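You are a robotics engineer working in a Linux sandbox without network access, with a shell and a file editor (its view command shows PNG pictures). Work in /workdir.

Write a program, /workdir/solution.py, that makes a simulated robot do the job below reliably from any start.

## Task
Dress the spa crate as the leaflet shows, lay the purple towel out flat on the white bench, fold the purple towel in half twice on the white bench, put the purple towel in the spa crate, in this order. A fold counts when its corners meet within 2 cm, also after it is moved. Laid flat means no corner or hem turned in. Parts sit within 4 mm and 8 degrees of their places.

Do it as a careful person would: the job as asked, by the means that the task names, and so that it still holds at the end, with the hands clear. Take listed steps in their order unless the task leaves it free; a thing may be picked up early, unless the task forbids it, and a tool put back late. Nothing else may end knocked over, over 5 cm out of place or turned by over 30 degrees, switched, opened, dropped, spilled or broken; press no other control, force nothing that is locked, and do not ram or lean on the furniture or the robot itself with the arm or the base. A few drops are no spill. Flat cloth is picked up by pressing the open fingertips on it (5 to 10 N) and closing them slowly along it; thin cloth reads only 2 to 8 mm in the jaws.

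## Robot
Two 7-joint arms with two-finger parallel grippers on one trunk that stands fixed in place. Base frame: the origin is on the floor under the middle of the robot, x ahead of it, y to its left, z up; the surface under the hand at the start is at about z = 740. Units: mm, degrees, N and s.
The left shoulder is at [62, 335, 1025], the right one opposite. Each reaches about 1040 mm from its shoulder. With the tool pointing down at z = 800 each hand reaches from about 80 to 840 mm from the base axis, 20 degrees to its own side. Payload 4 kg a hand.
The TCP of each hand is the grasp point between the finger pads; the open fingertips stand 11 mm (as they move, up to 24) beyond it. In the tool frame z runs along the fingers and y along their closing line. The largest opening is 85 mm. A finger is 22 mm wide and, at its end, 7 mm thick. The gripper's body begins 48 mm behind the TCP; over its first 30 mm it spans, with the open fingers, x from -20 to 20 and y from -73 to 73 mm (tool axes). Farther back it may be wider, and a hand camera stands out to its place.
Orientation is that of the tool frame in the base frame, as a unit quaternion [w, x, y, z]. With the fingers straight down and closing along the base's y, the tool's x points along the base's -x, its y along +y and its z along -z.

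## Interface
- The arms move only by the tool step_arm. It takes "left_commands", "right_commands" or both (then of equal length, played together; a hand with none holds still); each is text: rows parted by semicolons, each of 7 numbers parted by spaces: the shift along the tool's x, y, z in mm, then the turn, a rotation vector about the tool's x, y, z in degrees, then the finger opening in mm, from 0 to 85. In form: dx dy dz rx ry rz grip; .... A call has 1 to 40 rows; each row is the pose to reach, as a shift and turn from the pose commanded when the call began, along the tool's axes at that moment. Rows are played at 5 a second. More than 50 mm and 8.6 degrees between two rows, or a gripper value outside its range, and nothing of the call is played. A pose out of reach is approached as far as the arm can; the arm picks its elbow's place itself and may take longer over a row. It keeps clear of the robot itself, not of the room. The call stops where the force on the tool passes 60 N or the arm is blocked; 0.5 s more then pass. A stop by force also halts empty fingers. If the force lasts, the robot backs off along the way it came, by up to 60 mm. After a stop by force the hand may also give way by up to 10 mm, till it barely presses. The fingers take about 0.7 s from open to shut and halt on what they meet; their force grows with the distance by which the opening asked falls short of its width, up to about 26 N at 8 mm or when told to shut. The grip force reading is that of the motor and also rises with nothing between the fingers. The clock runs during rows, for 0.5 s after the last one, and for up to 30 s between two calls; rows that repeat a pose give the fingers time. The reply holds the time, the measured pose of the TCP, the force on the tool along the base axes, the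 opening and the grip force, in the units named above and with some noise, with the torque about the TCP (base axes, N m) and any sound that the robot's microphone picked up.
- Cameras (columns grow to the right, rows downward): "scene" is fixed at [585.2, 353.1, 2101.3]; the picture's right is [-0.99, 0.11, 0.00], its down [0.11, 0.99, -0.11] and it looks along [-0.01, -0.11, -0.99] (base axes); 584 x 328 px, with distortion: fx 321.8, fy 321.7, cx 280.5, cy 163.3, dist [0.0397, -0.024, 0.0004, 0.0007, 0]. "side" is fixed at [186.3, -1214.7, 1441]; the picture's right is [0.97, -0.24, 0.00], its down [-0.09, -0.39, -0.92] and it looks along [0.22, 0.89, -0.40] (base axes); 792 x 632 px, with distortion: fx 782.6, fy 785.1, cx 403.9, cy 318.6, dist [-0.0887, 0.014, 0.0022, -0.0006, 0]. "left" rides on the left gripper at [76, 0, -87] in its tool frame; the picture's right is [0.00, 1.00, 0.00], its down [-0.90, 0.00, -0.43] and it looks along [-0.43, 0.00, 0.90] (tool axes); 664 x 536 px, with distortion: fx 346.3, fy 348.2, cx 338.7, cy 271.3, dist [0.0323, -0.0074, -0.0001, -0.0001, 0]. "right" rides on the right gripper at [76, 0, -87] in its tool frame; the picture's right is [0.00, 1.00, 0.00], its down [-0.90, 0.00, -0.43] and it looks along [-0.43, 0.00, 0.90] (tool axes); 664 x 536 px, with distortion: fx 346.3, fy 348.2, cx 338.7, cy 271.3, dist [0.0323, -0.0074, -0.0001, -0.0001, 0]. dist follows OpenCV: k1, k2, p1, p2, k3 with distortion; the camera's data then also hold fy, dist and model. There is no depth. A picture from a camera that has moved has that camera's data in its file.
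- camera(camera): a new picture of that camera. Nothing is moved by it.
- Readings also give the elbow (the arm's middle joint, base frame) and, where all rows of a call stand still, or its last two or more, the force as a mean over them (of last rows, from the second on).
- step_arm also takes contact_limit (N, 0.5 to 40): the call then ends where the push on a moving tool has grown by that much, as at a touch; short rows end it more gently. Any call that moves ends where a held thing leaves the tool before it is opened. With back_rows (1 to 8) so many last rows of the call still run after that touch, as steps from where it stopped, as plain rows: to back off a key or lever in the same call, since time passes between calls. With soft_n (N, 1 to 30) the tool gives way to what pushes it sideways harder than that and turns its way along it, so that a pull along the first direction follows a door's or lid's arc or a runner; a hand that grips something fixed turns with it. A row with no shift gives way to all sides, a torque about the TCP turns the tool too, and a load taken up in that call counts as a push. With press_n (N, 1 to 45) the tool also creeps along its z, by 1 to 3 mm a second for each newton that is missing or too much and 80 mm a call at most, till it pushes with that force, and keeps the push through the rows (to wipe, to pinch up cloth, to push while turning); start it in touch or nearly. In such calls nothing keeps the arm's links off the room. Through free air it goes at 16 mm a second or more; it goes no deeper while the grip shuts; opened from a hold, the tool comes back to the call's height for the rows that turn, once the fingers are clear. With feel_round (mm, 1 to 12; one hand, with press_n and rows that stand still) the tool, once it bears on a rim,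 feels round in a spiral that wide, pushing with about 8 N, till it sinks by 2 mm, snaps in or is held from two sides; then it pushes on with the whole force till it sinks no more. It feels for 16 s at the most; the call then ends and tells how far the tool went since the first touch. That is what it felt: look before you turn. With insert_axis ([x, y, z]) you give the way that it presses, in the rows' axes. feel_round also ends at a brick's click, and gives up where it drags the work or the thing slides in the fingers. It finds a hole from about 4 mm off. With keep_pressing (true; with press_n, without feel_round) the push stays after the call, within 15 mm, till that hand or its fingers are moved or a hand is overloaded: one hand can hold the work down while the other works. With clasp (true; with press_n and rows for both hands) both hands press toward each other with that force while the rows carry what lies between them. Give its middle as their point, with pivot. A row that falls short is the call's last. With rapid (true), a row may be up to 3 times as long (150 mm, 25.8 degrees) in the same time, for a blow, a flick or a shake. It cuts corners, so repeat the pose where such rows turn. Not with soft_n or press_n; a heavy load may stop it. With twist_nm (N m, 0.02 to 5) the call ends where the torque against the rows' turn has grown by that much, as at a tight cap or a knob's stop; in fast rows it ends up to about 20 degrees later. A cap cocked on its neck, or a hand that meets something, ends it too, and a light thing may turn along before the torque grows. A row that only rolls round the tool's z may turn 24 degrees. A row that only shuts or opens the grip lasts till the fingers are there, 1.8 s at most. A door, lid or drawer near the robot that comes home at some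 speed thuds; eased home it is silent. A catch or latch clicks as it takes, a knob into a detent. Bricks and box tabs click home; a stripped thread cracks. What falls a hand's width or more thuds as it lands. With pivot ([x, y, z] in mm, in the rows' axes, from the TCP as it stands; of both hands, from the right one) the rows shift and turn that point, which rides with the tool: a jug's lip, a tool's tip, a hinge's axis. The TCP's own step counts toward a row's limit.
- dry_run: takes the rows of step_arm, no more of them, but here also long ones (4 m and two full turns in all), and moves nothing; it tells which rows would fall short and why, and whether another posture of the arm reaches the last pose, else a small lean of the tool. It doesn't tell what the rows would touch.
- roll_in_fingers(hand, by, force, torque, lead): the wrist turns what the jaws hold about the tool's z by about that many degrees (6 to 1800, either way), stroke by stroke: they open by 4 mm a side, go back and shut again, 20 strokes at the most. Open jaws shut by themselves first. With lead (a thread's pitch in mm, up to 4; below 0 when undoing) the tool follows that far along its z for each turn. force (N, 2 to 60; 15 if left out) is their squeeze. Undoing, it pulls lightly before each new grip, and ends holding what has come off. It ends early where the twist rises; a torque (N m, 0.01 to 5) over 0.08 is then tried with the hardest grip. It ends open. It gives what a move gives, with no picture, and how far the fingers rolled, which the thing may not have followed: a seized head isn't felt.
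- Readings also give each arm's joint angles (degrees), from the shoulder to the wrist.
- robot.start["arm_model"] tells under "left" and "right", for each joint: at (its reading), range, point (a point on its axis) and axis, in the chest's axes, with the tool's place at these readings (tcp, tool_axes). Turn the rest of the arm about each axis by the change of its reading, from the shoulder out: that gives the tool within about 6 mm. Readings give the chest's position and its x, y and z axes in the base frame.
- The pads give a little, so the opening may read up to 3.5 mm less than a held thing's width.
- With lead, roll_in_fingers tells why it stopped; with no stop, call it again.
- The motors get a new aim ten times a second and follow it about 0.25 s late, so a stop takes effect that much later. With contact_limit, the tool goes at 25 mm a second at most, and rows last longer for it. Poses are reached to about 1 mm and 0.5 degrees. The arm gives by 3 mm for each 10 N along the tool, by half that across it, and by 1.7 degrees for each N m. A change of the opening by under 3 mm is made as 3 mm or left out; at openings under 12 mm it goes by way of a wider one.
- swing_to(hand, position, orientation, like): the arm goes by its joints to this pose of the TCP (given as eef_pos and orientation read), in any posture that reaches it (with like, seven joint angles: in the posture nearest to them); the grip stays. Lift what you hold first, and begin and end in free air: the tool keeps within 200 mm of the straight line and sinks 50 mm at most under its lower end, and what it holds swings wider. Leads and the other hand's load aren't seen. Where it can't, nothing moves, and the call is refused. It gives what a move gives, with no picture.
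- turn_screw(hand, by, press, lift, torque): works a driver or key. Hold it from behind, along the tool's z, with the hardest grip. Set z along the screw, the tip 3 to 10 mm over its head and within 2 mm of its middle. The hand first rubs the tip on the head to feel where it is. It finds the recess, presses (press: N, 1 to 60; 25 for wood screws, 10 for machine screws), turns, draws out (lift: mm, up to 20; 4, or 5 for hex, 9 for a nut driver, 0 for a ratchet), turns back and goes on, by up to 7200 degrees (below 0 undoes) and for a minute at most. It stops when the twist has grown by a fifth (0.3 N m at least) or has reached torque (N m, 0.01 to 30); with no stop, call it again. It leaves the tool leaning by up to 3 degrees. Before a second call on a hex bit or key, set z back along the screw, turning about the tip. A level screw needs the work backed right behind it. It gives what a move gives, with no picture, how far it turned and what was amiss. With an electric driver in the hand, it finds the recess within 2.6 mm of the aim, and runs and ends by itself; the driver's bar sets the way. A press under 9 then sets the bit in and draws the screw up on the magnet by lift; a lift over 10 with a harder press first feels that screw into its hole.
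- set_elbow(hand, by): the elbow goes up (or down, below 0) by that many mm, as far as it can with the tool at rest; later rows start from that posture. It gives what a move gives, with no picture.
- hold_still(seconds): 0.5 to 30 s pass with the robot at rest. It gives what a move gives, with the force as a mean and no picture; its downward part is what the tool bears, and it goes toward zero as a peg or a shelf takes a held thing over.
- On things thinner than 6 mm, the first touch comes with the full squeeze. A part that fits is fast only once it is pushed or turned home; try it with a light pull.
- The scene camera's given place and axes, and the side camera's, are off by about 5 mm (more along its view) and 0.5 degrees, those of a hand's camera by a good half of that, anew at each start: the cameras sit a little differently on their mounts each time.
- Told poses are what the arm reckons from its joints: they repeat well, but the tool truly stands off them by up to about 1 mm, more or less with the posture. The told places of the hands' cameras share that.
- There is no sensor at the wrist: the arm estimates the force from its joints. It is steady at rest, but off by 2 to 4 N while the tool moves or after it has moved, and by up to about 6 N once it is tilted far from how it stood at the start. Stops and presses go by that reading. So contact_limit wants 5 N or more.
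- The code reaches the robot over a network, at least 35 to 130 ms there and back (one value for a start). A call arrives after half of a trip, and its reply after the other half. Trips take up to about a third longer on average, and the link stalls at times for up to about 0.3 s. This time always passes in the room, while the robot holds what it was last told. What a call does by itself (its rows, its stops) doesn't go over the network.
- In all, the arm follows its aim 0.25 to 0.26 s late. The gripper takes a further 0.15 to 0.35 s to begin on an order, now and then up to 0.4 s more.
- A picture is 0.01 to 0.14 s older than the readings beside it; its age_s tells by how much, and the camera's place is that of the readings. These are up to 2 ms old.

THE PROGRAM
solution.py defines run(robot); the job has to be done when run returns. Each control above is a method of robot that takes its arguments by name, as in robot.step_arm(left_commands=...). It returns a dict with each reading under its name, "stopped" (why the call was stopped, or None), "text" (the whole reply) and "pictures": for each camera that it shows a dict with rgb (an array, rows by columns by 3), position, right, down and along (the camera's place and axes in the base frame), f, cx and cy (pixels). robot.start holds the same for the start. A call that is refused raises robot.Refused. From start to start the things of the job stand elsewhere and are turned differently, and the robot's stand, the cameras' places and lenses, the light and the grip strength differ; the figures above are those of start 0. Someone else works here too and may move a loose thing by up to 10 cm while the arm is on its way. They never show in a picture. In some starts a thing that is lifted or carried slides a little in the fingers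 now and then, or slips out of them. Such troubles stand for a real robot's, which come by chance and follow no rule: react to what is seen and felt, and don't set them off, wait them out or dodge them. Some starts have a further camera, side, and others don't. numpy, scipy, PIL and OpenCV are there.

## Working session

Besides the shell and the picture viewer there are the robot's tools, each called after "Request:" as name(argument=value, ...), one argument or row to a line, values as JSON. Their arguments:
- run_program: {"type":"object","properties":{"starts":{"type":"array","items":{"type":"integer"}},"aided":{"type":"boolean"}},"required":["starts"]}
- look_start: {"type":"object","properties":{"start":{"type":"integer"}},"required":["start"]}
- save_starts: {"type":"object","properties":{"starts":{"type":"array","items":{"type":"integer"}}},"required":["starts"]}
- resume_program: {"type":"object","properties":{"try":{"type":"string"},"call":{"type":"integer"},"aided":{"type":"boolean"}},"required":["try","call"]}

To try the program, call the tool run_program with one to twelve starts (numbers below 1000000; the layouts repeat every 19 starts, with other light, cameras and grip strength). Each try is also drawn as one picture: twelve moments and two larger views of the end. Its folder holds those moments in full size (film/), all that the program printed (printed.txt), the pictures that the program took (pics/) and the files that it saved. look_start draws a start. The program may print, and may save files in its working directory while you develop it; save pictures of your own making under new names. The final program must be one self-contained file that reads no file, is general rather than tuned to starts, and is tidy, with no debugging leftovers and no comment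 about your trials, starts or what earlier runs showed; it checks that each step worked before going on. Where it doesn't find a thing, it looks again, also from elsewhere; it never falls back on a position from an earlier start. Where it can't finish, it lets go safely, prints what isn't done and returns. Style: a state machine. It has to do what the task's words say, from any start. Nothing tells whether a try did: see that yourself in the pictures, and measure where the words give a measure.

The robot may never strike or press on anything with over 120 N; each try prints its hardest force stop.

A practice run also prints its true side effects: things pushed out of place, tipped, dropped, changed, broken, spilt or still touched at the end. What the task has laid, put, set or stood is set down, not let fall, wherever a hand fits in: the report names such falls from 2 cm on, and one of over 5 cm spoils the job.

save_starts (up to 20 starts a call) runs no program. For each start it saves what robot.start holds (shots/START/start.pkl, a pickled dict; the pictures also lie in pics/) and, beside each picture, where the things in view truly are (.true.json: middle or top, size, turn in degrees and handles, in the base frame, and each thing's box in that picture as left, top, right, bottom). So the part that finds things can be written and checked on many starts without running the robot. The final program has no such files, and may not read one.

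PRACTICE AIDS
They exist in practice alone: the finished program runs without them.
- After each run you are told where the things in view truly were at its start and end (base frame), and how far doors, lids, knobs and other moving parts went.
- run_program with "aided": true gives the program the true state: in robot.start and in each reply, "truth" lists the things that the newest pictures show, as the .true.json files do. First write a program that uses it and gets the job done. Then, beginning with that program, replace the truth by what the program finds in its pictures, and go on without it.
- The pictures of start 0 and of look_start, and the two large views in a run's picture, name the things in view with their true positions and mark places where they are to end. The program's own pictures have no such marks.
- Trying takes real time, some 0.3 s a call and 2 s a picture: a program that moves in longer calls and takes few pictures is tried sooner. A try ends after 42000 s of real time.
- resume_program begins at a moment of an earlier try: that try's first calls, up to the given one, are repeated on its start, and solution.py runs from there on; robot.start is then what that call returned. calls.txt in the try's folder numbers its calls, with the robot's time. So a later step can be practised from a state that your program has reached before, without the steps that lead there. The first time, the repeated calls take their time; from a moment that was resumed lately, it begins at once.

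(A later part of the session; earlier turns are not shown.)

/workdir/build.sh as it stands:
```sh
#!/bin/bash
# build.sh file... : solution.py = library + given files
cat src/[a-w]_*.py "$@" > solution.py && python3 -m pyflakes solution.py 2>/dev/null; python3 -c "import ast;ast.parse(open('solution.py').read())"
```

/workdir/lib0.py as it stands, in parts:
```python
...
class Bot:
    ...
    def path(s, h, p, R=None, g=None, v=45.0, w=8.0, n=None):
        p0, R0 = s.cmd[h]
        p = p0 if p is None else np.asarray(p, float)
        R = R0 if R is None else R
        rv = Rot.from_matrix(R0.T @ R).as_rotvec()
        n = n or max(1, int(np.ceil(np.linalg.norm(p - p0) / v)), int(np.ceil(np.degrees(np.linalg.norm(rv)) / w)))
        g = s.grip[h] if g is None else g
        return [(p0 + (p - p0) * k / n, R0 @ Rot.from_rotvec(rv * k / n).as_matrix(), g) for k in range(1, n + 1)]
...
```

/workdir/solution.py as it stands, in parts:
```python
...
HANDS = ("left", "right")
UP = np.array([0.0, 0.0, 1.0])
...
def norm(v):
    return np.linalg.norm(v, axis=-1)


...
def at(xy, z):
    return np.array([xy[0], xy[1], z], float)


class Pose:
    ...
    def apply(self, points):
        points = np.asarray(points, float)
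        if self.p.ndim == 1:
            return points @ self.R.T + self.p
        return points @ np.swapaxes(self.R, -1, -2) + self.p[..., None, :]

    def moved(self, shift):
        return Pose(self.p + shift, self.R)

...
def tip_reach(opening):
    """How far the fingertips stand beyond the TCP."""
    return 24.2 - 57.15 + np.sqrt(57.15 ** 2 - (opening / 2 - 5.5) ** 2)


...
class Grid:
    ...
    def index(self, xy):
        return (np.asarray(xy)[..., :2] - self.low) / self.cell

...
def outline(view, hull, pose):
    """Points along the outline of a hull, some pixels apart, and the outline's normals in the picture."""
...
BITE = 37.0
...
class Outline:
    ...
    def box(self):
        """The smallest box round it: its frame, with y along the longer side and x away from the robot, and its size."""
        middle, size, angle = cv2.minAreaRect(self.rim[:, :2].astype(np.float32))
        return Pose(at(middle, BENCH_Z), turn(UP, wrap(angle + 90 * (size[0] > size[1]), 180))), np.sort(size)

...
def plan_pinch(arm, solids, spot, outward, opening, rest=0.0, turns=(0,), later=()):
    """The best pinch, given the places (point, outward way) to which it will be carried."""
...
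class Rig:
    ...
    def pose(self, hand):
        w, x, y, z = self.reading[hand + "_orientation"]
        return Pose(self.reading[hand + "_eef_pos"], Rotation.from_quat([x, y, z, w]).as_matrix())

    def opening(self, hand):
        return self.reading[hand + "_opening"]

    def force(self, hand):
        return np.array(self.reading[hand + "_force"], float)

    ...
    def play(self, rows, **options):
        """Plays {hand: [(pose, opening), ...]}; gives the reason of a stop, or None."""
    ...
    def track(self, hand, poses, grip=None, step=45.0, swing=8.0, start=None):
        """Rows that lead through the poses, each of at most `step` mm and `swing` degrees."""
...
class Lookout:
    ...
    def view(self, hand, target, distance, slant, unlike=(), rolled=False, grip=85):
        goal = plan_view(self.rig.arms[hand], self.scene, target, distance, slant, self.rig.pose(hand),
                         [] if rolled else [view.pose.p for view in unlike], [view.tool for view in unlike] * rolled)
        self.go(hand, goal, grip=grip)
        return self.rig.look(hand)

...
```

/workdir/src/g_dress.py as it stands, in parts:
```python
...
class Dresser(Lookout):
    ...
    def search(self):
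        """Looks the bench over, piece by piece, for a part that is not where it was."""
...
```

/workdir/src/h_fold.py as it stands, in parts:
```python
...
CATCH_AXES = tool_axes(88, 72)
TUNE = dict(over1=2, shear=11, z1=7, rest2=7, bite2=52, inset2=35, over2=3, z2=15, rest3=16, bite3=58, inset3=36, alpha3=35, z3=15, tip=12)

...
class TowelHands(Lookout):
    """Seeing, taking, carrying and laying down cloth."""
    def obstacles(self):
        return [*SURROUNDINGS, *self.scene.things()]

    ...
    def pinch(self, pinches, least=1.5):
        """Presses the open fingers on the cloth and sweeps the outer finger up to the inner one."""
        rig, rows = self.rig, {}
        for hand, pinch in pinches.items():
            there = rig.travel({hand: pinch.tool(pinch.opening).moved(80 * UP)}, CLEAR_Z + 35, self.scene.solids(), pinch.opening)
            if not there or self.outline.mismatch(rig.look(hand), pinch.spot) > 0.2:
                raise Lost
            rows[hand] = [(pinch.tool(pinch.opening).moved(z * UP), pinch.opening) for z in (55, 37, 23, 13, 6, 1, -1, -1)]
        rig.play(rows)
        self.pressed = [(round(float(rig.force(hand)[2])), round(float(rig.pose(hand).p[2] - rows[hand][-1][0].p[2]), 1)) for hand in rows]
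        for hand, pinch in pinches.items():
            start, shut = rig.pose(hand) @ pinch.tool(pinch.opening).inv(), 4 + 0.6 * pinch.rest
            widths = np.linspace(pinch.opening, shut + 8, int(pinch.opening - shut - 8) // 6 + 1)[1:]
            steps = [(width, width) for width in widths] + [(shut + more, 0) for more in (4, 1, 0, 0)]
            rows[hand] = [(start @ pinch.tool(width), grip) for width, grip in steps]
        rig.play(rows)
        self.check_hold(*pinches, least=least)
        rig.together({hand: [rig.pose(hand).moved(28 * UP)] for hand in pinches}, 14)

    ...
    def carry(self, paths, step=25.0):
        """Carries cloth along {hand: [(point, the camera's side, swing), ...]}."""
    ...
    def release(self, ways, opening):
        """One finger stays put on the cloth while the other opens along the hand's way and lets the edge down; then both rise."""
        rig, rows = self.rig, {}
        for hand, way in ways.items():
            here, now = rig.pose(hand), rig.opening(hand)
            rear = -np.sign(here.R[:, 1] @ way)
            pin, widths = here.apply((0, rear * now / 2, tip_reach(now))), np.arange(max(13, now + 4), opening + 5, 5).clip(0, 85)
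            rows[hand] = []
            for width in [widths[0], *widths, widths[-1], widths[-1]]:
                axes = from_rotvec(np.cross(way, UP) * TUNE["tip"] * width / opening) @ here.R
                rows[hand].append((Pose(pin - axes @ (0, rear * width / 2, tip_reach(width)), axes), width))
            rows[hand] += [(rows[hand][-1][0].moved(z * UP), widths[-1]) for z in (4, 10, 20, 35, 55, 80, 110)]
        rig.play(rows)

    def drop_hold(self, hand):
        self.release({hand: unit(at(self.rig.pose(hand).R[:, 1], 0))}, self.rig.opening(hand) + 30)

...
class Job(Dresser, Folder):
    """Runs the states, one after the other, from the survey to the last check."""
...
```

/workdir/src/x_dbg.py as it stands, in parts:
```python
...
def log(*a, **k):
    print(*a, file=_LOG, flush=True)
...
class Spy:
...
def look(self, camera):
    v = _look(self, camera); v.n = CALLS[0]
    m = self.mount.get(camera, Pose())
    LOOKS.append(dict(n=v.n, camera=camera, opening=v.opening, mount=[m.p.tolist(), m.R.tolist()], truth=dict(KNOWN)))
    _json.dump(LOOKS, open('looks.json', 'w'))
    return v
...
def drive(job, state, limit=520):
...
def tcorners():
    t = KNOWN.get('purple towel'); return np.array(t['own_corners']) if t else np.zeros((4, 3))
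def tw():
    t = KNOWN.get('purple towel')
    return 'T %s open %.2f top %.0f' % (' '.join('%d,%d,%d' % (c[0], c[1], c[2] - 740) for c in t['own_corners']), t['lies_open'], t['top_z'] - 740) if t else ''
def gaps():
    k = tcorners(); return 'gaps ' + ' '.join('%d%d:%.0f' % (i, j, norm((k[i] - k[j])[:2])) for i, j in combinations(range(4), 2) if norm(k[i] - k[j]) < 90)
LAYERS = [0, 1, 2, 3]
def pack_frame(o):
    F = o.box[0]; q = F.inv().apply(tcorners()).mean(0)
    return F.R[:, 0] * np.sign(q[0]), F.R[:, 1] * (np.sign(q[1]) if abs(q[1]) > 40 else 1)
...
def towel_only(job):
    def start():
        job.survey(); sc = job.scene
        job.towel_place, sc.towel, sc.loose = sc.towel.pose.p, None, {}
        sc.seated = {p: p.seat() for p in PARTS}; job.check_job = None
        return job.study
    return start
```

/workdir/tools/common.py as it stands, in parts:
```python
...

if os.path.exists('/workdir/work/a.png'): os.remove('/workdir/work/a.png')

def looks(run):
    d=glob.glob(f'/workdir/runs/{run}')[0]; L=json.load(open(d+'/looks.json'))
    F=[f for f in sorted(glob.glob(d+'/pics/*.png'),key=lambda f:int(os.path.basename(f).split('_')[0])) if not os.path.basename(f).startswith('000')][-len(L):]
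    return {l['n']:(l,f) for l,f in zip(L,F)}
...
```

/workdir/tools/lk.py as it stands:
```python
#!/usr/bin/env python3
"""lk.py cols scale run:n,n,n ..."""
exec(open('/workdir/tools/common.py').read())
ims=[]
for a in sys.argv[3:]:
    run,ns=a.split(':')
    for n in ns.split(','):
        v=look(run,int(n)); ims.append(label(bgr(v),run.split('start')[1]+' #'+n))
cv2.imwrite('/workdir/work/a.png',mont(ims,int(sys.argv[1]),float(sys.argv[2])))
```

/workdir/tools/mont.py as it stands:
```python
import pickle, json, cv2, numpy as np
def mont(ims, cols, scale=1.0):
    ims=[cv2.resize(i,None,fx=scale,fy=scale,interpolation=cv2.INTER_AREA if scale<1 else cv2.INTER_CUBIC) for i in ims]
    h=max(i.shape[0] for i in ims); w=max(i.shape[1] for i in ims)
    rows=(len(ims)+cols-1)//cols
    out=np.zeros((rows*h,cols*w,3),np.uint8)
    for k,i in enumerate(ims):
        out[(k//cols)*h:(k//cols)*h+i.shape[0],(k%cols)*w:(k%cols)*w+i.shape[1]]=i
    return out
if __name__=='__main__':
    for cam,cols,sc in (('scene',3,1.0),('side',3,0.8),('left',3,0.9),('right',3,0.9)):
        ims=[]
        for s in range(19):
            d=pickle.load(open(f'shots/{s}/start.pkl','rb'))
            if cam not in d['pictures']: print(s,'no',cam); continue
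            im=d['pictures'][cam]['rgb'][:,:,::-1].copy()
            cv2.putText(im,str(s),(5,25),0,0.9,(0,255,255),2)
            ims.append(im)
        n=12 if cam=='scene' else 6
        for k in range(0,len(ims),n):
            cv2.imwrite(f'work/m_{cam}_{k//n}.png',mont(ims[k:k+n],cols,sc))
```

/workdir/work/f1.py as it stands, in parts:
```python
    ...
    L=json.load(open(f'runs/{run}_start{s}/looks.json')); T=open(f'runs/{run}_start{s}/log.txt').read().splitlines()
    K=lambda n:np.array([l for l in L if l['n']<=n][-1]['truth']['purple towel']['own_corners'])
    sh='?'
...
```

```bash
cd /workdir; tools/lf 022 1 4 3 5 6 8 9 11 12 14 17 18
```

```text
== 1  {8 33 36 35} 0.28 H 0.60 S 0.94 S 1.00 @247
  1: -5/0 m-10 10/0 m-4 [2.9, 3.2] STRIP far -15,+3 near -10,-11 z [ 3 14 18 3] #110 [146 431]
  2: 0/16 m-4 [12.0]>8.3 PACK 17 -13,+3 -8,+13 +4,+1 z [ 3 9 11 18] #124 [149 217]
  3: 0/22 m-4 [11.2]>10.4 PACK 19 -16,-1 -13,+13 -0,-1 z [ 8 13 11 17] #147 [155 219] {13 55 40 0}
  F 0.22 H LOST(hold_up,check_hold) 0.22 H 0.73 S 0.71 S 1.01 @597
  1: -5/0 m-11 10/0 m-4 [4.5, 4.5] STRIP far -16,+11 near -1,-14 z [ 4 10 15 9] #259 [149 435]
  2: 0/28 m-0 [6.7]>6.7 PACK 43 -16,+9 +22,+24 +27,+9 z [ 3 7 3 10] #273 [171 225]
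  3: 0/16 m-5 [12.8]>11.5 PACK 55 -20,+9 +22,+18 +34,-1 z [ 8 10 8 9] #295 [177 220]
== 4  {8 55 40 0} 0.27 H 0.47 S 0.47 S 1.00 @232
  1: 0/0 m-7 0/0 m-3 [3.3, 4.3] STRIP far -21,+11 near +25,-26 z [ 3 12 3 3] #105 [151 431]
  2: 0/28 m-0 [8.9]>8.2 PACK 41 -22,+9 +4,+36 -19,+36 z [ 3 6 3 14] #118 [149 227]
  3: 0/22 m-3 [16.5]>13.9 PACK 34 -18,+3 +7,+26 -14,+27 z [ 8 14 8 15] #141 [150 227] {13 33 73 0}
  F 0.17 H LOST(hold_up,check_hold) 0.22 H LOST(catch) 0.23 H 0.64 S 1.01 @591
  1: -5/0 m-2 0/0 m-2 [3.6, 4.0] STRIP far -0,+12 near +30,-21 z [ 4 8 12 3] #271 [151 433]
  2: 0/28 m-0 [6.3]>6.3 PACK 29 -3,+13 -3,+9 -29,+3 z [ 3 5 12 29] #284 [142 218]
  3: 0/22 m-3 [13.5]>11.9 PACK 157 +127,+85 +137,+77 +114,+82 z [ 8 8 10 26] #306 [166 198]
== 3  {8 33 73 0} 0.28 H 0.60 S 1.00 @193
  1: 0/0 m-3 0/0 m-3 [4.8, 4.8] STRIP far -4,+8 near +14,-10 z [ 3 19 11 3] #86 [143 432]
  2: 0/28 m-0 [8.0]>8.0 PACK 22 -1,+8 +7,+20 -9,+12 z [ 3 8 12 20] #99 [145 219]
  3: 0/22 m-5 [10.9]>9.9 PACK 84 -38,+75 -19,+60 -27,+59 z [ 8 8 8 18] #121 [164 219] {13 55 36 35}
  F 0.24 H 0.60 S 0.88 S 1.01 @507
  1: 0/0 m-1 0/0 m-2 [4.0, 4.0] STRIP far -29,+25 near +5,-33 z [ 5 11 8 3] #220 [148 442]
  2: -5/28 m-17 [8.3]>8.3 PACK 48 -29,+23 +5,-11 +4,+7 z [ 4 11 8 11] #233 [158 227]
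  3: 5/28 m-6 [10.9] LOST(stow,pinch,pinch,check_hold)>10.9 PACK 50 -29,+30 +5,-6 +4,+9 z [3 8 5 3] #254 [160 226]
  3: 0/28 m-5 [11.5]>9.6 PACK 57 -35,+25 +12,-8 +9,+3 z [14 8 15 8] #276 [157 218]
== 5  {8 55 36 35} 0.28 H 0.55 S 0.97 S 1.01 @294
  1: 0/0 m-3 5/0 m-5 [4.8, 4.3] STRIP far +0,+0 near +7,-5 z [ 5 19 21 3] #121 [144 434]
  2: 0/28 m-0 [7.1]>6.9 PACK 16 +2,-0 +3,-2 -9,-12 z [ 4 10 16 23] #134 [143 215]
  3: 0/22 m-4 [12.5]>11.6 PACK 19 +2,+7 +1,+5 -16,+2 z [ 8 15 21 28] #156 [147 217] {13 33 40 0}
  F 0.21 H 0.62 S 1.00 S 1.01 @609
  1: 0/0 m-5 5/0 m-5 [48.4, 48.4] LOST(fold_lengthwise,pinch,pinch) 1.01 @633
  1: 0/0 m-5 5/0 m-4 [4.1, 4.3] STRIP far -16,+10 near -0,-12 z [ 3 12 9 4] #267 [144 435]
  2: 0/28 m-0 [6.9]>6.9 PACK 31 -16,+10 +8,+13 +12,-5 z [ 3 8 5 17] #281 [159 222]
  3: 0/16 m-6 [13.2]>12.5
== 6  {8 33 40 0} 0.27 H 0.62 S 0.96 S 1.00 @260
  1: 0/0 m-2 0/0 m-2 [5.0, 2.6] STRIP far +13,+1 near +40,-12 z [3 4 7 3] #106 [156 428]
  2: 0/28 m-0 [8.2]>8.2 PACK 43 +15,+2 +4,+4 -16,-28 z [ 3 4 13 22] #119 [143 219]
  3: 0/28 m-2 [16.5]>15.5 PACK 50 +18,-12 -1,-8 -31,-21 z [ 8 10 19 34] #141 [141 223] {13 55 73 0}
  F 0.22 H 0.61 S 0.99 @544
  1: 0/0 m-3 0/0 m-2 [4.3, 4.0] STRIP far -5,+8 near -7,-17 z [ 3 19 9 5] #225 [147 430]
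  2: 0/28 m-0 [7.3]>7.3 PACK 9 -1,+8 -2,-1 +3,+3 z [ 3 10 15 25] #238 [148 214]
  3: 0/22 m-4 [13.2]>11.9 PACK 13 -4,+10 -4,+8 +9,+9 z [19 27 33 39] #260 [156 209]
== 8  {8 55 73 0} 0.26 H 0.58 S 1.01 @195
  1: -5/0 m-6 10/0 m-5 [3.3, 4.8] STRIP far -9,+4 near +5,-19 z [ 7 13 5 3] #90 [144 427]
  2: 5/28 m-3 [7.3]>6.8 PACK 35 -8,+2 +26,-1 +13,-4 z [ 3 8 5 14] #103 [163 216]
  3: 0/22 m-4 [14.7]>13.2 PACK 33 -15,+24 +12,+30 +1,+31 z [ 8 8 8 16] #126 [160 211] {8 33 36 35}
  F 0.25 H 0.37 H 0.84 S LOST(spread,lay,carry,check_hold) 0.99 @609
  1: 0/0 m-3 15/0 m-8 [4.0, 4.4] STRIP far -9,+1 near +9,-10 z [ 3 11 24 3] #250 [145 425]
  2: 0/28 m-0 [11.2]>11.2 PACK 20 -8,+4 -4,+13 -19,+7 z [ 3 8 12 21] #263 [143 218]
  3: 5/16 m-7 [10.3]>9.7 PACK 30 -7,+14 -2,+22 -14,+26 z [11 8 8 20] #281 [142 218]
== 9  {13 33 36 35} 0.25 H 0.64 S 1.02 @193
  1: 0/0 m-5 10/0 m-5 [2.8, 3.2] STRIP far -15,+11 near -6,-20 z [ 5 11 11 3] #90 [148 433]
  2: 0/28 m-0 [6.8]>6.8 PACK 26 -14,+8 +3,+8 +11,-0 z [ 3 9 10 14] #103 [156 220]
  3: 0/22 m-4 [10.8] LOST(stow,pinch,pinch,check_hold)>10.8 PACK 38 +1,+33 +17,+34 +27,+26 z [ 3 4 9 14] #121 [160 214]
  3: -5/22 m-5 [10.0] LOST(stow,pinch,pinch,check_hold)>10.0 PACK 45 +7,+33 +23,+32 +38,+26 z [ 2 3 4 10] #138 [161 213]
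  3: -5/22 m-5 [9.2] LOST(stow,pinch,pinch,check_hold)>9.2 PACK 32 -17,+10 -1,+9 +13,-1 z [3 7 7 3] #155 [162 214]
  3: 0/16 m-6 [10.8] LOST(stow,pinch,pinch,check_hold)>10.8 PACK 27 -2,+12 +14,+12 +23,+3 z [3 3 8 5] #172 [163 211] H 0.69 S LEANT 0.99 @502
  1: 0/0 m-3 10/0 m-6 [4.4, 4.0] STRIP far -7,+9 near +29,-23 z [ 3 11 3 3] #232 [150 433]
  2: 0/28 m-0 [7.2]>6.4 PACK 80 -8,+9 +7,+23 -29,-48 z [ 3 9 30 25] #245 [145 224]
  3: 5/16 m-10 [7.6]>6.8 PACK 293 -45,+11 +44,-269 +11,-55 z [ 3 13 14 52] #266 [181 361]
== 11  {13 55 40 0} 0.26 H 0.77 S 1.01 @209
  1: -5/0 m-4 15/0 m-7 [4.4, 2.5] STRIP far +1,+2 near -14,-10 z [ 7 12 15 11] #101 [145 430]
  2: 0/28 m-0 [7.2]>7.2 PACK 22 -0,+2 -7,+16 +9,+1 z [ 3 8 15 15] #114 [152 222]
  3: -10/22 m-7 [14.4]>13.7 PACK 23 -2,+6 -0,+18 +19,+12 z [ 8 8 9 31] #138 [151 211] {8 33 73 0}
  F 0.18 H LOST(catch) 0.22 H 0.72 S 1.01 @565
  1: -5/0 m-4 15/0 m-10 [3.2, 3.6] STRIP far -6,-0 near +2,-11 z [ 5 14 16 3] #254 [144 429]
  2: 0/28 m-0 [8.0]>7.6 PACK 23 -6,-2 -5,+8 -5,-15 z [ 3 10 16 29] #267 [150 218]
  3: 0/22 m-5 [13.1]>10.8 PACK 20 -11,+3 -10,+17 -13,+6 z [ 8 14 17 30] #289 [151 212]
== 12  {13 33 73 0} 0.26 H 0.50 S LOST(spread,pinch,pinch) 0.50 S 0.79 S 0.90 S 1.02 @319
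  1: -5/0 m-4 15/0 m-6 [4.3, 4.0] STRIP far -11,+6 near -9,-22 z [ 5 10 22 4] #137 [146 431]
  2: 0/28 m-0 [7.9]>7.9 PACK 16 -11,+4 +2,-1 +5,+3 z [ 5 8 18 25] #150 [154 211]
  3: 0/22 m-3 [15.8]>15.2 PACK 21 -9,+4 +6,-4 +11,-3 z [20 26 31 36] #172 [166 208] {8 55 36 35}
  F 0.25 H 0.58 S 1.01 @601
  1: -5/0 m-4 15/0 m-6 [3.6, 2.6] STRIP far +6,+1 near -10,-7 z [3 9 9 6] #256 [143 426]
  2: 0/28 m-0 [8.2]>8.2 PACK 23 +6,+2 -8,+20 +0,+13 z [ 3 10 9 16] #269 [147 219]
  3: 15/16 m-11 [10.9]>9.6 PACK 21 +2,+6 -10,+18 +4,+14 z [ 8 12 12 15] #291 [153 219]
== 14  {13 55 36 35} 0.27 H 0.62 S 0.94 S 1.02 @253
  1: -5/0 m-7 10/0 m-5 [4.3, 4.3] STRIP far -1,+6 near -11,-15 z [ 3 12 18 3] #112 [144 430]
  2: 0/28 m-9 [8.7]>8.4 PACK 18 +0,+7 -9,+16 -3,+11 z [ 3 9 5 23] #125 [145 219]
  3: 5/22 m-5 [10.8] LOST(stow,pinch,pinch,check_hold)>10.8 PACK 17 -3,+1 -6,+16 -2,+6 z [ 5 11 9 21] #140 [146 216]
  3: 5/22 m-5 [11.5]>10.8 PACK 32 -0,+13 -9,+30 +1,+21 z [ 8 14 8 19] #160 [144 222] {8 33 40 0}
  F 0.25 H 0.62 S 1.02 @580
  1: -5/0 m-7 10/0 m-5 [4.0, 4.7] STRIP far -10,+2 near -12,-7 z [10 14 14 3] #242 [147 428]
  2: -25/28 m-10 [8.7]>8.7 PACK 17 -10,+2 -8,+11 +4,-1 z [ 4 9 16 18] #255 [155 218]
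  3: -5/16 m-8 [13.9]>13.3 PACK 13 -9,-2 -7,+11 -0,+4 z [ 8 14 15 23] #275 [153 212]
== 17  {13 33 40 0} 0.26 H 0.54 S 0.56 S 0.99 @227
  1: 0/0 m-4 0/0 m-2 [4.0, 3.6] STRIP far -5,+10 near -12,-16 z [ 4 15 17 3] #102 [146 430]
  2: 0/28 m-0 [7.2]>5.0 PACK 20 -3,+6 -6,+19 +4,+11 z [ 3 8 7 21] #116 [147 218]
  3: 0/22 m-4 [13.3]>11.5 PACK 23 -12,+9 -10,+21 +3,+8 z [ 8 14 15 27] #139 [143 221] {8 55 73 0}
  F 0.21 H 0.60 S LOST(spread,pinch,pinch,check_hold) 0.60 S 0.90 S 1.01 @597
  1: 0/0 m-2 0/0 m-2 [2.9, 3.6] STRIP far -20,+7 near +3,-19 z [ 3 10 12 3] #246 [148 432]
  2: 0/28 m-2 [6.8]>6.5 PACK 22 -21,+8 -2,+13 -4,+6 z [ 3 9 7 19] #259 [151 223]
  3: 0/22 m-5 [13.3]>11.5 PACK 30 -21,+7 -3,+6 +7,-4 z [ 8 13 10 20] #281 [154 219]
== 18  {13 55 73 0} 0.26 H 0.59 S 0.98 @206
  1: -5/0 m-16 5/0 m-3 [3.2, 4.5] STRIP far -20,+5 near +1,-21 z [ 3 12 10 3] #95 [155 423]
  2: -5/28 m-2 [6.7]>6.7 PACK 27 -19,+3 +5,+11 +8,+5 z [ 3 8 9 16] #108 [164 216]
  3: 0/16 m-6 [14.4]>14.1 PACK 31 -17,-0 +7,+5 +14,-6 z [ 8 13 16 20] #128 [166 217] {13 33 36 35}
  F 0.20 H 0.59 S 0.86 S 1.01 @506
  1: -5/0 m-15 5/0 m-3 [3.5, 2.9] STRIP far +17,+6 near +0,-13 z [ 3 6 20 3] #219 [145 427]
  2: 0/28 m-0 [7.7]>7.7 PACK 27 +18,+5 +23,+5 +25,-9 z [ 3 3 6 23] #232 [150 215]
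  3: -5/22 m-5 [12.2]>11.5 PACK 30 +20,+4 +23,+3 +29,-7 z [ 8 8 13 24] #253 [156 213]
```

```bash
cd /workdir; cat > work/f2.py <<'E'
import re,sys,glob
rows=[]
for f in sorted(glob.glob('/workdir/runs/%s_start*/log.txt'%sys.argv[1])):
    prev='';P=None
    for l in open(f):
        l=l.strip()
        m=re.match(r'(\w+) #\d+ t=',l)
        if m: prev=m.group(1)
        if l.startswith('TUNE'): sh=l.split()[1]
        if l.startswith('pinch') and prev=='fold_lengthwise': P=l
        if l.startswith('release') and prev=='fold_lengthwise': R=l
        m=re.search(r'see #(\d+).*STRIP far (\S+),(\S+) near (\S+),(\S+) z \[(.*)\]',l)
        if m and P:
            cs=re.findall(r'c(\d)@',P); op=eval(P[P.rindex('['):]); pr=re.search(r'\] (\[\(.*\)\]) \[',P).group(1); pr=eval(pr)
            ro=re.findall(r'\]\), ([\d.]+), array\(\[(.*?)\]',R); z=m.group(6).replace('.','').split()
            for k in (0,1): rows.append((int(cs[k])%2,'LR'[k],int(m.group(2+2*k)),int(m.group(3+2*k))*(1,-1)[k]-int(sh),z[1+k],cs[k],op[k],ro[k][0],ro[k][1].replace('.','').split(',')[2].strip(),pr[k],f.split('start')[1].split('/')[0],m.group(1)))
            P=None
for r in sorted(rows): print(*r)
E
python3 work/f2.py 022; grep -h peeks runs/022_start{1,12,14,17,11,18}/log.txt | tr -d '\n'
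```

```text
0 L -21 3 12 2 3.3 3.3 0 (7, 2.0) 4 105
0 L -20 -8 12 2 3.2 2.9 -0 (4, 2.8) 18 95
0 L -20 -1 10 2 2.9 2.9 0 (9, 4.1) 17 246
0 L -16 -3 12 2 4.1 3.6 1 (8, 3.3) 5 267
0 L -16 -2 10 2 4.5 2.9 2 (6, 3.3) 1 259
0 L -15 -5 14 2 2.9 2.9 4 (7, 3.0) 1 110
0 L -15 -2 11 2 2.8 2.8 5 (8, 3.5) 9 90
0 L -10 -6 14 2 4.0 4.0 2 (7, 3.2) 14 242
0 L -6 -8 14 2 3.2 3.2 1 (6, 2.5) 11 254
0 L -5 -3 15 2 4.0 4.0 5 (8, 3.7) 17 102
0 L -1 -7 12 2 4.3 4.3 2 (8, 3.3) 14 112
0 L 0 -1 8 0 3.6 3.6 2 (5, 1.6) 4 271
0 L 13 -7 4 2 5.0 5.0 2 (8, 3.4) 6 106
0 L 17 -7 6 0 3.5 3.5 3 (8, 2.8) 18 219
0 R -14 -3 15 0 2.5 2.5 2 (4, 3.3) 11 101
0 R -10 -1 9 2 2.6 2.6 1 (5, 4.2) 12 256
0 R -9 9 22 0 4.0 4.0 2 (6, 4.3) 12 137
0 R -7 4 9 2 4.0 4.0 2 (6, 3.9) 6 225
0 R 5 11 5 0 4.8 4.4 2 (4, 3.2) 8 90
0 R 5 20 8 2 4.0 4.0 1 (4, 3.8) 3 220
0 R 7 -3 21 0 4.3 4.3 2 (3, 3.6) 5 121
0 R 9 2 24 0 4.4 4.4 3 (5, 3.4) 8 250
0 R 14 2 11 0 4.8 4.8 1 (6, 3.5) 3 86
0 R 29 10 3 2 4.0 4.0 0 (4, 3.3) 9 232
1 L -29 12 11 1 4.0 4.0 2 (8, 3.3) 3 220
1 L -11 -7 10 3 4.3 4.3 2 (7, 2.3) 12 137
1 L -9 -7 11 3 4.0 4.0 3 (9, 3.5) 8 250
1 L -9 -4 13 3 3.3 3.3 5 (9, 2.8) 8 90
1 L -7 -4 11 1 4.4 4.4 7 (9, 3.3) 9 232
1 L -5 -5 19 1 4.3 4.3 0 (8, 3.0) 6 225
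1 L -4 0 19 3 4.8 4.8 4 (10, 3.3) 3 86
1 L 0 -8 19 3 4.8 4.8 3 (8, 3.4) 5 121
1 L 1 -11 12 3 4.4 4.0 1 (5, 3.3) 11 101
1 L 6 -7 9 1 3.6 3.6 3 (7, 2.8) 12 256
1 R -12 -1 14 1 4.7 3.1 2 (5, 3.7) 14 242
1 R -12 3 17 1 3.6 3.6 3 (6, 3.9) 17 102
1 R -11 2 18 1 4.3 4.3 2 (6, 3.4) 14 112
1 R -10 3 18 1 3.2 2.9 1 (5, 3.4) 1 110
1 R -6 7 11 1 3.2 3.6 1 (5, 3.6) 9 90
1 R -1 1 15 1 4.5 4.5 5 (5, 4.0) 1 259
1 R 0 -1 9 1 4.3 4.3 1 (5, 4.2) 5 267
1 R 0 0 20 3 2.9 2.9 4 (5, 3.5) 18 219
1 R 1 8 10 1 4.5 4.5 2 (6, 3.5) 18 95
1 R 2 3 16 1 3.6 3.6 2 (4, 3.9) 11 254
1 R 3 11 12 1 3.6 3.6 7 (7, 4.0) 17 246
1 R 25 18 3 1 4.3 4.3 7 (8, 4.7) 4 105
1 R 30 8 12 3 4.0 4.0 4 (9, 5.1) 4 271
1 R 40 4 7 1 2.6 2.6 8 (8, 3.7) 6 106
    peeks [126, 128, 130]    peeks [149, 151, 153]    peeks [275, 277, 279]    peeks [152, 154, 156]    peeks [174, 176, 178]    peeks [271, 273, 275]    peeks [293, 295, 298]    peeks [127, 129, 0]    peeks [142, 144, 0]    peeks [162, 164, 167]    peeks [257, 259, 0]    peeks [277, 279, 281]    peeks [118, 120, 122]    peeks [141, 143, 145]    peeks [261, 263, 265]    peeks [283, 286, 288]    peeks [116, 118, 120]    peeks [140, 143, 145]    peeks [269, 271, 273]    peeks [291, 294, 296]    peeks [110, 112, 0]    peeks [130, 0, 132]    peeks [234, 236, 0]    peeks [256, 0, 258]
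```

```bash
cd /workdir; python3 tools/lk.py 3 0.7 022_start12:152,154,156 022_start17:118,120,122 022_start1:275,277,279; python3 - <<'E'
exec(open('/workdir/tools/common.py').read().replace("if os.path.exists('/workdir/work/a.png'): os.remove('/workdir/work/a.png')",""))
import re
for s in (1,4,3,5,6,8,9,11,12,14,17,18):
    for l in open('runs/022_start%d/log.txt'%s):
        m=re.search(r'see #(\d+).*STRIP (.*) z',l)
        if m:
            L=looks('022_start%d'%s); t=L[int(m.group(1))][0]['truth']['purple towel']; print(s,m.group(2),'top',t['top_z']-740,end=' | ')
print(t)
E
```

```text
1 far -15,+3 near -10,-11 top 20.0 | 1 far -16,+11 near -1,-14 top 23.0 | 4 far -21,+11 near +25,-26 top 21.0 | 4 far -0,+12 near +30,-21 top 23.0 | 3 far -4,+8 near +14,-10 top 20.0 | 3 far -29,+25 near +5,-33 top 23.0 | 5 far +0,+0 near +7,-5 top 21.0 | 5 far -16,+10 near -0,-12 top 21.0 | 6 far +13,+1 near +40,-12 top 21.0 | 6 far -5,+8 near -7,-17 top 19.0 | 8 far -9,+4 near +5,-19 top 23.0 | 8 far -9,+1 near +9,-10 top 24.0 | 9 far -15,+11 near -6,-20 top 21.0 | 9 far -7,+9 near +29,-23 top 19.0 | 11 far +1,+2 near -14,-10 top 21.0 | 11 far -6,-0 near +2,-11 top 21.0 | 12 far -11,+6 near -9,-22 top 24.0 | 12 far +6,+1 near -10,-7 top 22.0 | 14 far -1,+6 near -11,-15 top 20.0 | 14 far -10,+2 near -12,-7 top 20.0 | 17 far -5,+10 near -12,-16 top 22.0 | 17 far -20,+7 near +3,-19 top 20.0 | 18 far -20,+5 near +1,-21 top 22.0 | 18 far +17,+6 near +0,-13 top 23.0 | {'name': 'purple towel', 'centre': [454.0, 538.0, 746.0], 'corners': [[520.0, 330.0, 743.0], [514.0, 748.0, 746.0], [381.0, 734.0, 743.0], [391.0, 331.0, 761.0]], 'top_z': 763.0, 'own_corners': [[514.0, 748.0, 746.0], [497.0, 742.0, 743.0], [520.0, 330.0, 743.0], [520.0, 343.0, 760.0]], 'lies_open': 0.51}
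```

View /workdir/work/a.png

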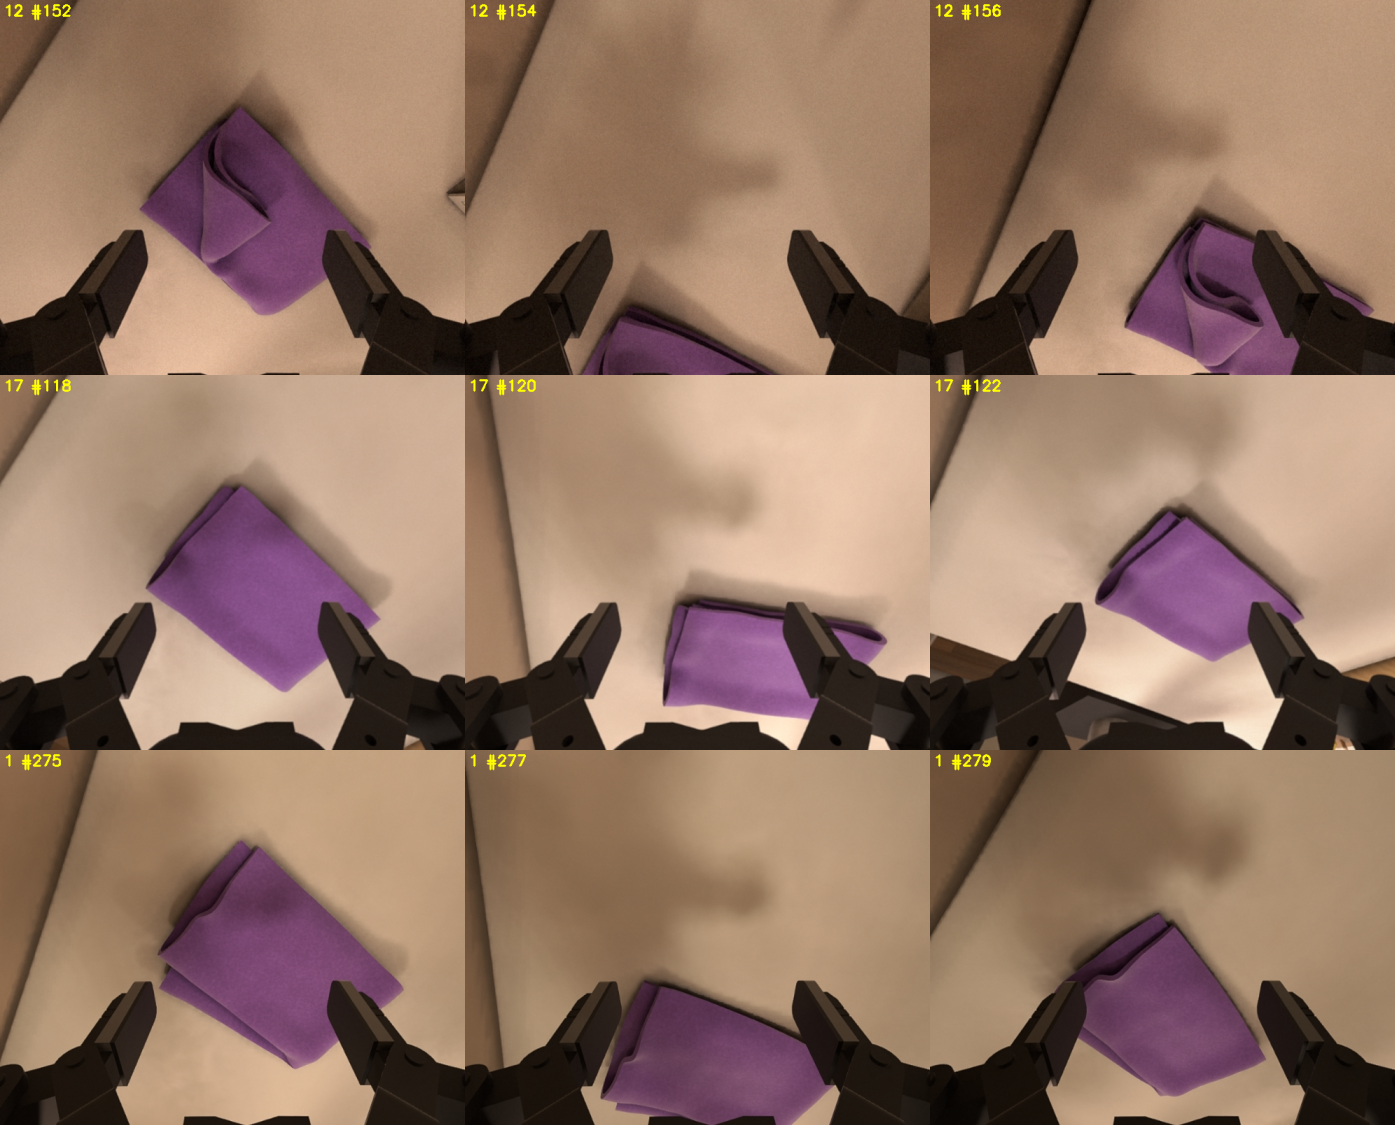

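```bash
cd /workdir; for k in fold_across stow; do echo $k; grep -h -A3 "^$k" runs/022_start*/log.txt | grep "pinch #" | sed 's/.*\] \(\[(.*\)/\1/' | tr '\n' ' '; echo; done; grep -h -A3 "^fold_across" runs/022_start*/log.txt | grep release | sed 's/.*array(\[.*\]), \([0-9.]*\), array(\(.*\)).*/\1 \2/' | tr '\n' ' '; cat work/state.py; grep -n "def tip_reach" -A4 src/a_base.py; ls runs/022_start17; sed -n 1,3p runs/022_start17/calls.txt | cut -c1-200
```

```text
fold_across
[(2, 1.0)] [12.0] [(3, 1.0)] [6.7] [(4, 1.1)] [7.2] [(3, 1.3)] [8.0] [(3, 1.0)] [7.9] [(3, 0.8)] [8.2] [(3, 1.2)] [8.7] [(3, 1.3)] [8.7] [(5, 1.6)] [7.2] [(4, 1.7)] [6.8] [(4, 1.1)] [6.7] [(6, 0.9)] [7.7] [(5, 1.4)] [8.0] [(4, 1.4)] [8.3] [(2, 0.3)] [8.9] [(3, 1.0)] [6.3] [(3, 0.7)] [7.1] [(2, 0.9)] [6.9] [(1, 1.0)] [8.2] [(2, 1.2)] [7.3] [(5, 0.7)] [7.3] [(5, 0.4)] [11.2] [(4, 1.2)] [6.8] [(8, 3.3)] [7.2] 
stow
[(4, 1.0)] [11.2] [(3, 0.7)] [12.8] [(5, 2.9)] [14.4] [(4, 1.0)] [13.1] [(6, 3.0)] [15.8] [(4, 0.3)] [10.9] [(3, 1.1)] [10.8] [(3, 1.1)] [11.5] [(4, 1.3)] [13.9] [(3, 1.5)] [13.3] [(2, 1.7)] [13.3] [(3, 1.0)] [14.4] [(3, 1.0)] [12.2] [(6, 1.6)] [10.9] [(2, 1.5)] [10.9] [(3, 1.2)] [11.5] [(0, -0.0)] [16.5] [(4, 1.1)] [13.5] [(2, 0.9)] [12.5] [(4, 1.0)] [13.2] [(6, 2.7)] [16.5] [(4, 0.9)] [13.2] [(4, 0.9)] [14.7] [(5, 0.7)] [10.3] [(5, 1.3)] [10.8] [(6, 1.3)] [10.0] [(6, 0.7)] [9.2] [(6, 1.3)] [10.8] [(6, 2.1)] [7.6] 
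8.3 [-0.,  1., 10.]) 6.7 [1., 2., 5.]) 7.2 [-1.,  1.,  9.]) 7.6 [0., 1., 4.]) 7.9 [0., 0., 5.]) 8.2 [0., 1., 6.]) 8.4 [1., 2., 8.]) 8.7 [ 1., -2.,  8.]) 5.0 [-4., -1., 15.]) 6.5 [0., 0., 3.]) 6.7 [-0., -1.,  6.]) 7.7 [-2., -1.,  5.]) 8.0 [-4.,  2.,  9.]) 8.3 [-5.,  1.,  9.]) 8.2 [1., 1., 4.]) 6.3 [-0.,  1.,  2.]) 6.9 [-1., -1.,  5.]) 6.9 [-0., -1.,  3.]) 8.2 [ 0., -1.,  2.]) 7.3 [-1.,  1.,  3.]) 6.8 [-1.,  0.,  5.]) 11.2 [-2.,  3.,  5.]) 6.8 [5., 4., 7.]) 6.4 [3., 1., 7.]) STATES = {1: {'model': {'left': {'at': [28.18, 26.02, 50.93, 90.39, -20.74, 73.56, -154.15], 'range': [[-175.0, 175.0], [-126.0, 126.0], [-175.0, 175.0], [2.0, 145.0], [-175.0, 175.0], [-117.0, 117.0], [-175.0, 175.0]], 'point': [[60.0, 330.0, -128.4], [62.5, 334.7, 0.0], [146.9, 296.8, 189.1], [230.3, 247.6, 375.9], [412.2, 329.1, 314.9], [503.7, 373.3, 285.0], [503.8, 373.3, 117.5]], 'axis': [[0.0, 0.0, -1.0], [0.4722, 0.8815, 0.0], [0.3867, -0.2071, 0.8987], [-0.3174, 0.885, 0.3406], [0.8632, 0.4183, -0.2825], [-0.4359, 0.9, 0.0008], [0.0002, 0.001, -1.0]], 'slides': [False, False, False, False, False, False, False], 'tcp': [503.9, 373.4, -24.5], 'tool_axes': [[-1.0, 0.0001, -0.0002], [0.0001, 1.0, 0.001], [0.0002, 0.001, -1.0]]}, 'right': {'at': [-8.2, 26.05, 32.41, 83.61, -14.16, 74.4, -138.24], 'range': [[-175.0, 175.0], [-126.0, 126.0], [-175.0, 175.0], [2.0, 145.0], [-175.0, 175.0], [-117.0, 117.0], [-175.0, 175.0]], 'point': [[60.0, -330.0, -128.4], [59.2, -335.3, 0.0], [149.8, -354.8, 189.0], [245.0, -363.1, 376.5], [398.5, -492.0, 319.1], [474.8, -559.8, 290.6], [475.0, -559.7, 123.2]], 'axis': [[0.0, 0.0, 1.0], [0.1426, 0.9898, 0.0], [-0.4346, 0.0626, -0.8984], [0.5971, 0.7669, -0.2354], [-0.7184, 0.6417, 0.2685], [0.6663, 0.7457, 0.0003], [-0.0006, 0.0001, 1.0]], 'slides': [False, False, False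, False, False, False, False], 'tcp': [475.1, -559.7, -18.9], 'tool_axes': [[-1.0, 0.0004, -0.0006], [0.0004, 1.0, -0.0001], [0.0006, -0.0001, -1.0]]}}, 'chest': [-0.1, -0.1, 1024.9], 'mount': {'left': [[-1.7913902564002004, -0.47310829606506644, 0.8623073190044994], [[0.9999894978083363, -0.0045814913427006535, 0.00011920615779186792], [0.004580997656212465, 0.9999820725804998, 0.003856031390169315], [-0.00013687039516431285, -0.0038554448102591436, 0.9999925583782162]]], 'right': [[0.500073137146831, -2.398824496135351, -3.553414946977204], [[0.9999767448865716, 0.0051521877962281285, 0.004468181617717103], [-0.005195219541857585, 0.9999397178457013, 0.009673177790726151], [-0.004418074237539265, -0.009696166024336346, 0.9999432308808636]]]}, 'crate': ([498.0, 94.0, 758.0], 95.0), 'leaflet': ([890.0, 250.0, 740.0], -89.99999999999999)}}

def resume(robot, place=(400, 480)):
    s = STATES[START]; robot.start = dict(robot.start, arm_model=s['model']); robot.start.setdefault('chest position', s['chest'])
    job = Job(Spy(robot)); sc = job.scene; JOB[0] = job
    job.rig.mount = {h: Pose(*m) for h, m in s['mount'].items()}
    sc.crate, sc.leaflet = (Pose(at(p, 740), turn(UP, y)) for p, y in (s['crate'], s['leaflet']))
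    sc.seated = {p: p.seat() for p in PARTS}; job.towel_place = at(place, 740)
    return job
173:def tip_reach(opening):
174-    """How far the fingertips stand beyond the TCP."""
175-    return 24.2 - 57.15 + np.sqrt(57.15 ** 2 - (opening / 2 - 5.5) ** 2)
calls.txt
film
film.png
log.txt
looks.json
pics
printed.txt
solution.py
1 1.0 s step_arm
2 2.9 s set_elbow
3 8.1 s step_arm
```

```bash
cd /workdir; python3 - <<'E'
p='src/h_fold.py'; s=open(p).read()
old=s[s.index('            rows[hand] += [(rows[hand][-1][0].moved(z * UP), widths[-1])'):s.index('    def drop_hold')]
new='''        rig.play(rows)
        self.stage("open", ways)
        rig.play({hand: [(track[-1][0].moved(z * UP), track[-1][1]) for z in (4, 10, 20, 35, 55, 80, 110)] for hand, track in rows.items()})

    def stage(self, name, ways):
        pass

'''
s=s.replace(old,new)
s=s.replace("inset2=35, over2=3","inset2=55, over2=3").replace("bite3=58, inset3=36, alpha3=35","bite3=64, inset3=40, alpha3=0").replace("shear=11","shear=8")
open(p,'w').write(s)
E
cat > exp.py <<'E'
STAGE = [None]
def stage(self, name, ways):
    if not STAGE[0]: return
    out = []
    for hand, way in ways.items():
        n = self.rig.look(hand).n; k = tcorners()[LAYERS]; tip = self.rig.pose(hand).apply(tip_reach(self.rig.opening(hand)) * UP)
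        way = STAGE[0][0]; side = np.cross(UP, way)
        out.append('%s#%d o%.1f f%.0f ' % (hand[0], n, self.rig.opening(hand), self.rig.force(hand)[2]) + ' '.join('(%.0f,%.0f,%.0f)' % ((k[i] - tip) @ way, (k[i] - tip) @ side, k[i][2] - tip[2]) for i in STAGE[0][1][hand]))
    log('    stage', name, *out)
TowelHands.stage = stage
_p2, _r2 = TowelHands.pinch, TowelHands.release
def pinch2(self, pinches, **k):
    _p2(self, pinches, **k); self.stage('held', pinches)
def release2(self, ways, *a):
    self.stage('goal', ways); _r2(self, ways, *a); self.stage('gone', ways)
TowelHands.pinch, TowelHands.release = pinch2, release2
def close_views(job, points, slants=(0,)):
    ns = []
    for p in points:
        views = []
        for slant in slants: views.append(job.view('left', at(p, 748), 265, slant, views[1:])); ns.append(views[-1].n)
    log('    close', ns)
def run(robot):
    K = [1, 4, 3, 5, 6, 8, 9, 11, 12, 14, 17, 18].index(START)
    job = Job(Spy(robot)); N = Counter(); rig = job.rig
    f1, f2, f3 = job.fold_lengthwise, job.fold_across, job.stow
    def fold_lengthwise():
        STAGE[0] = job.outline.box[0].R[:, 0], dict(left=[1, 0], right=[2, 3]); N['f1'] += 1; N['a1'] = 0
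        try: return f1()
        finally: STAGE[0] = None
    def top_pinches(ahead, left, k, z):
        spots = {h: at(k[i] - 24 * s * left - BITE * ahead, 740 + z) for h, i, s in (('left', 1, 1), ('right', 2, -1))}
        return {h: plan_pinch(rig.arms[h], job.obstacles(), p, ahead, BITE + 11) for h, p in spots.items()}
    def adjust1():
        N['a1'] += 1; N['all1'] += 1; ahead, left = job.outline.box[0].R.T[:2]; k = tcorners()[LAYERS]
        z, high = (7, 8.5, 10)[(K + N['all1']) % 3], (K // 3 + N['a1']) % 2
        pinches = top_pinches(ahead, left, k, z); STAGE[0] = ahead, dict(left=[1, 0], right=[2, 3])
        d = dict(left=at(k[0] - k[1], 0) + 8 * left, right=at(k[3] - k[2], 0) + 8 * left); log('  ADJ1 z', z, 'high', high)
        try:
            job.pinch(pinches)
            st = ((50, 75, 5), (10, 38, 6)) * high + ((0, 25, 6), (0, 8, 6))
            job.carry({h: [(at(p.spot, 740) + d[h] - b * ahead + u * UP, p.side, -sw * ahead) for b, u, sw in st] for h, p in pinches.items()}, 18)
            job.release({h: ahead for h in HANDS}, BITE + 13)
        finally: STAGE[0] = None
        return job.study
    def unfold1():
        N['u'] += 1; ahead, left = job.outline.box[0].R.T[:2]; k = tcorners()[LAYERS]
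        pinches = top_pinches(ahead, left, k, 8.5); job.pinch(pinches)
        if max(map(rig.opening, HANDS)) > 6: log('  two layers'); N['u'] -= 0.6; raise Lost
        job.carry({h: [(at(p.spot, 740) - b * ahead + u * UP, p.side, sw * ahead) for b, u, sw in ((20, 40, 0), (100, 98, 0), (150, 75, 5), (200, 38, 6), (215, 17, 6), (215, 4, 6))] for h, p in pinches.items()}, 18)
        job.release({h: -ahead for h in HANDS}, BITE + 13); job.folds = 0
        return job.study
    def fold_across():
        k = tcorners()[LAYERS]; ahead, left = job.outline.box[0].R.T[:2]
        close_views(job, (k[0], k[3]))
        e = max(norm((k[1] - k[0] - 8 * left)[:2]), norm((k[2] - k[3] - 8 * left)[:2]))
        if N['a1'] < 2 and (N['f1'] == 1 or e > 7) and rig.robot.t < 520: return adjust1
        if N['u'] < 1 and rig.robot.t < 400: return unfold1
        STAGE[0] = left, dict(left=[2, 3, 1, 0]); N['a2'] = 0
        try: return f2()
        finally: STAGE[0] = None
    def adjust2():
        N['a2'] += 1; x, y = pack_frame(job.outline); k = tcorners()[LAYERS]; top = (k[2] + k[3]) / 2; d = at((k[0] + k[1]) / 2 - top, 0)
        z, high = (10, 12, 14)[(K + N['a2']) % 3], (K // 3 + N['a2']) % 2; log('  ADJ2 z', z, 'high', high)
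        p = plan_pinch(rig.arms['left'], job.obstacles(), at(top - 50 * x - 52 * y, 740 + z), y, 68, 17 - z)
        STAGE[0] = y, dict(left=[2, 3, 1, 0])
        try:
            job.pinch({'left': p})
            st = ((80, 115, 5), (20, 60, 6)) * high + ((0, 40, 6), (0, 17, 6))
            job.carry({'left': [(at(p.spot, 740) + d - b * y + u * UP, p.side, -sw * y) for b, u, sw in st]}, 15)
            job.release({'left': y}, 65)
        finally: STAGE[0] = None
        return job.study
    def stow():
        close_views(job, [tcorners().mean(0)], (0, 35, 35))
        if N['a2'] < 2 and rig.robot.t < 640: return adjust2
        STAGE[0] = None
        return f3()
    def done():
        close_views(job, [tcorners().mean(0)], (0, 35, 35))
    job.fold_lengthwise, job.fold_across, job.stow, job.check_stowed = fold_lengthwise, fold_across, stow, done
    drive(job, towel_only(job), 720); log('END t=%.0f' % job.rig.robot.t, tw(), gaps())
E
./build.sh src/x_dbg.py exp.py; python3 -m pyflakes solution.py 2>/dev/null | head; python3 -c "import ast;ast.parse(open('solution.py').read())"; sed -n '/def release/,/def drop_hold/p' src/h_fold.py
```

```text
    def release(self, ways, opening):
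        """One finger stays put on the cloth while the other opens along the hand's way and lets the edge down; then both rise."""
        rig, rows = self.rig, {}
        for hand, way in ways.items():
            here, now = rig.pose(hand), rig.opening(hand)
            rear = -np.sign(here.R[:, 1] @ way)
            pin, widths = here.apply((0, rear * now / 2, tip_reach(now))), np.arange(max(13, now + 4), opening + 5, 5).clip(0, 85)
            rows[hand] = []
            for width in [widths[0], *widths, widths[-1], widths[-1]]:
                axes = from_rotvec(np.cross(way, UP) * TUNE["tip"] * width / opening) @ here.R
                rows[hand].append((Pose(pin - axes @ (0, rear * width / 2, tip_reach(width)), axes), width))
        rig.play(rows)
        self.stage("open", ways)
        rig.play({hand: [(track[-1][0].moved(z * UP), track[-1][1]) for z in (4, 10, 20, 35, 55, 80, 110)] for hand, track in rows.items()})

    def stage(self, name, ways):
        pass

    def drop_hold(self, hand):
```

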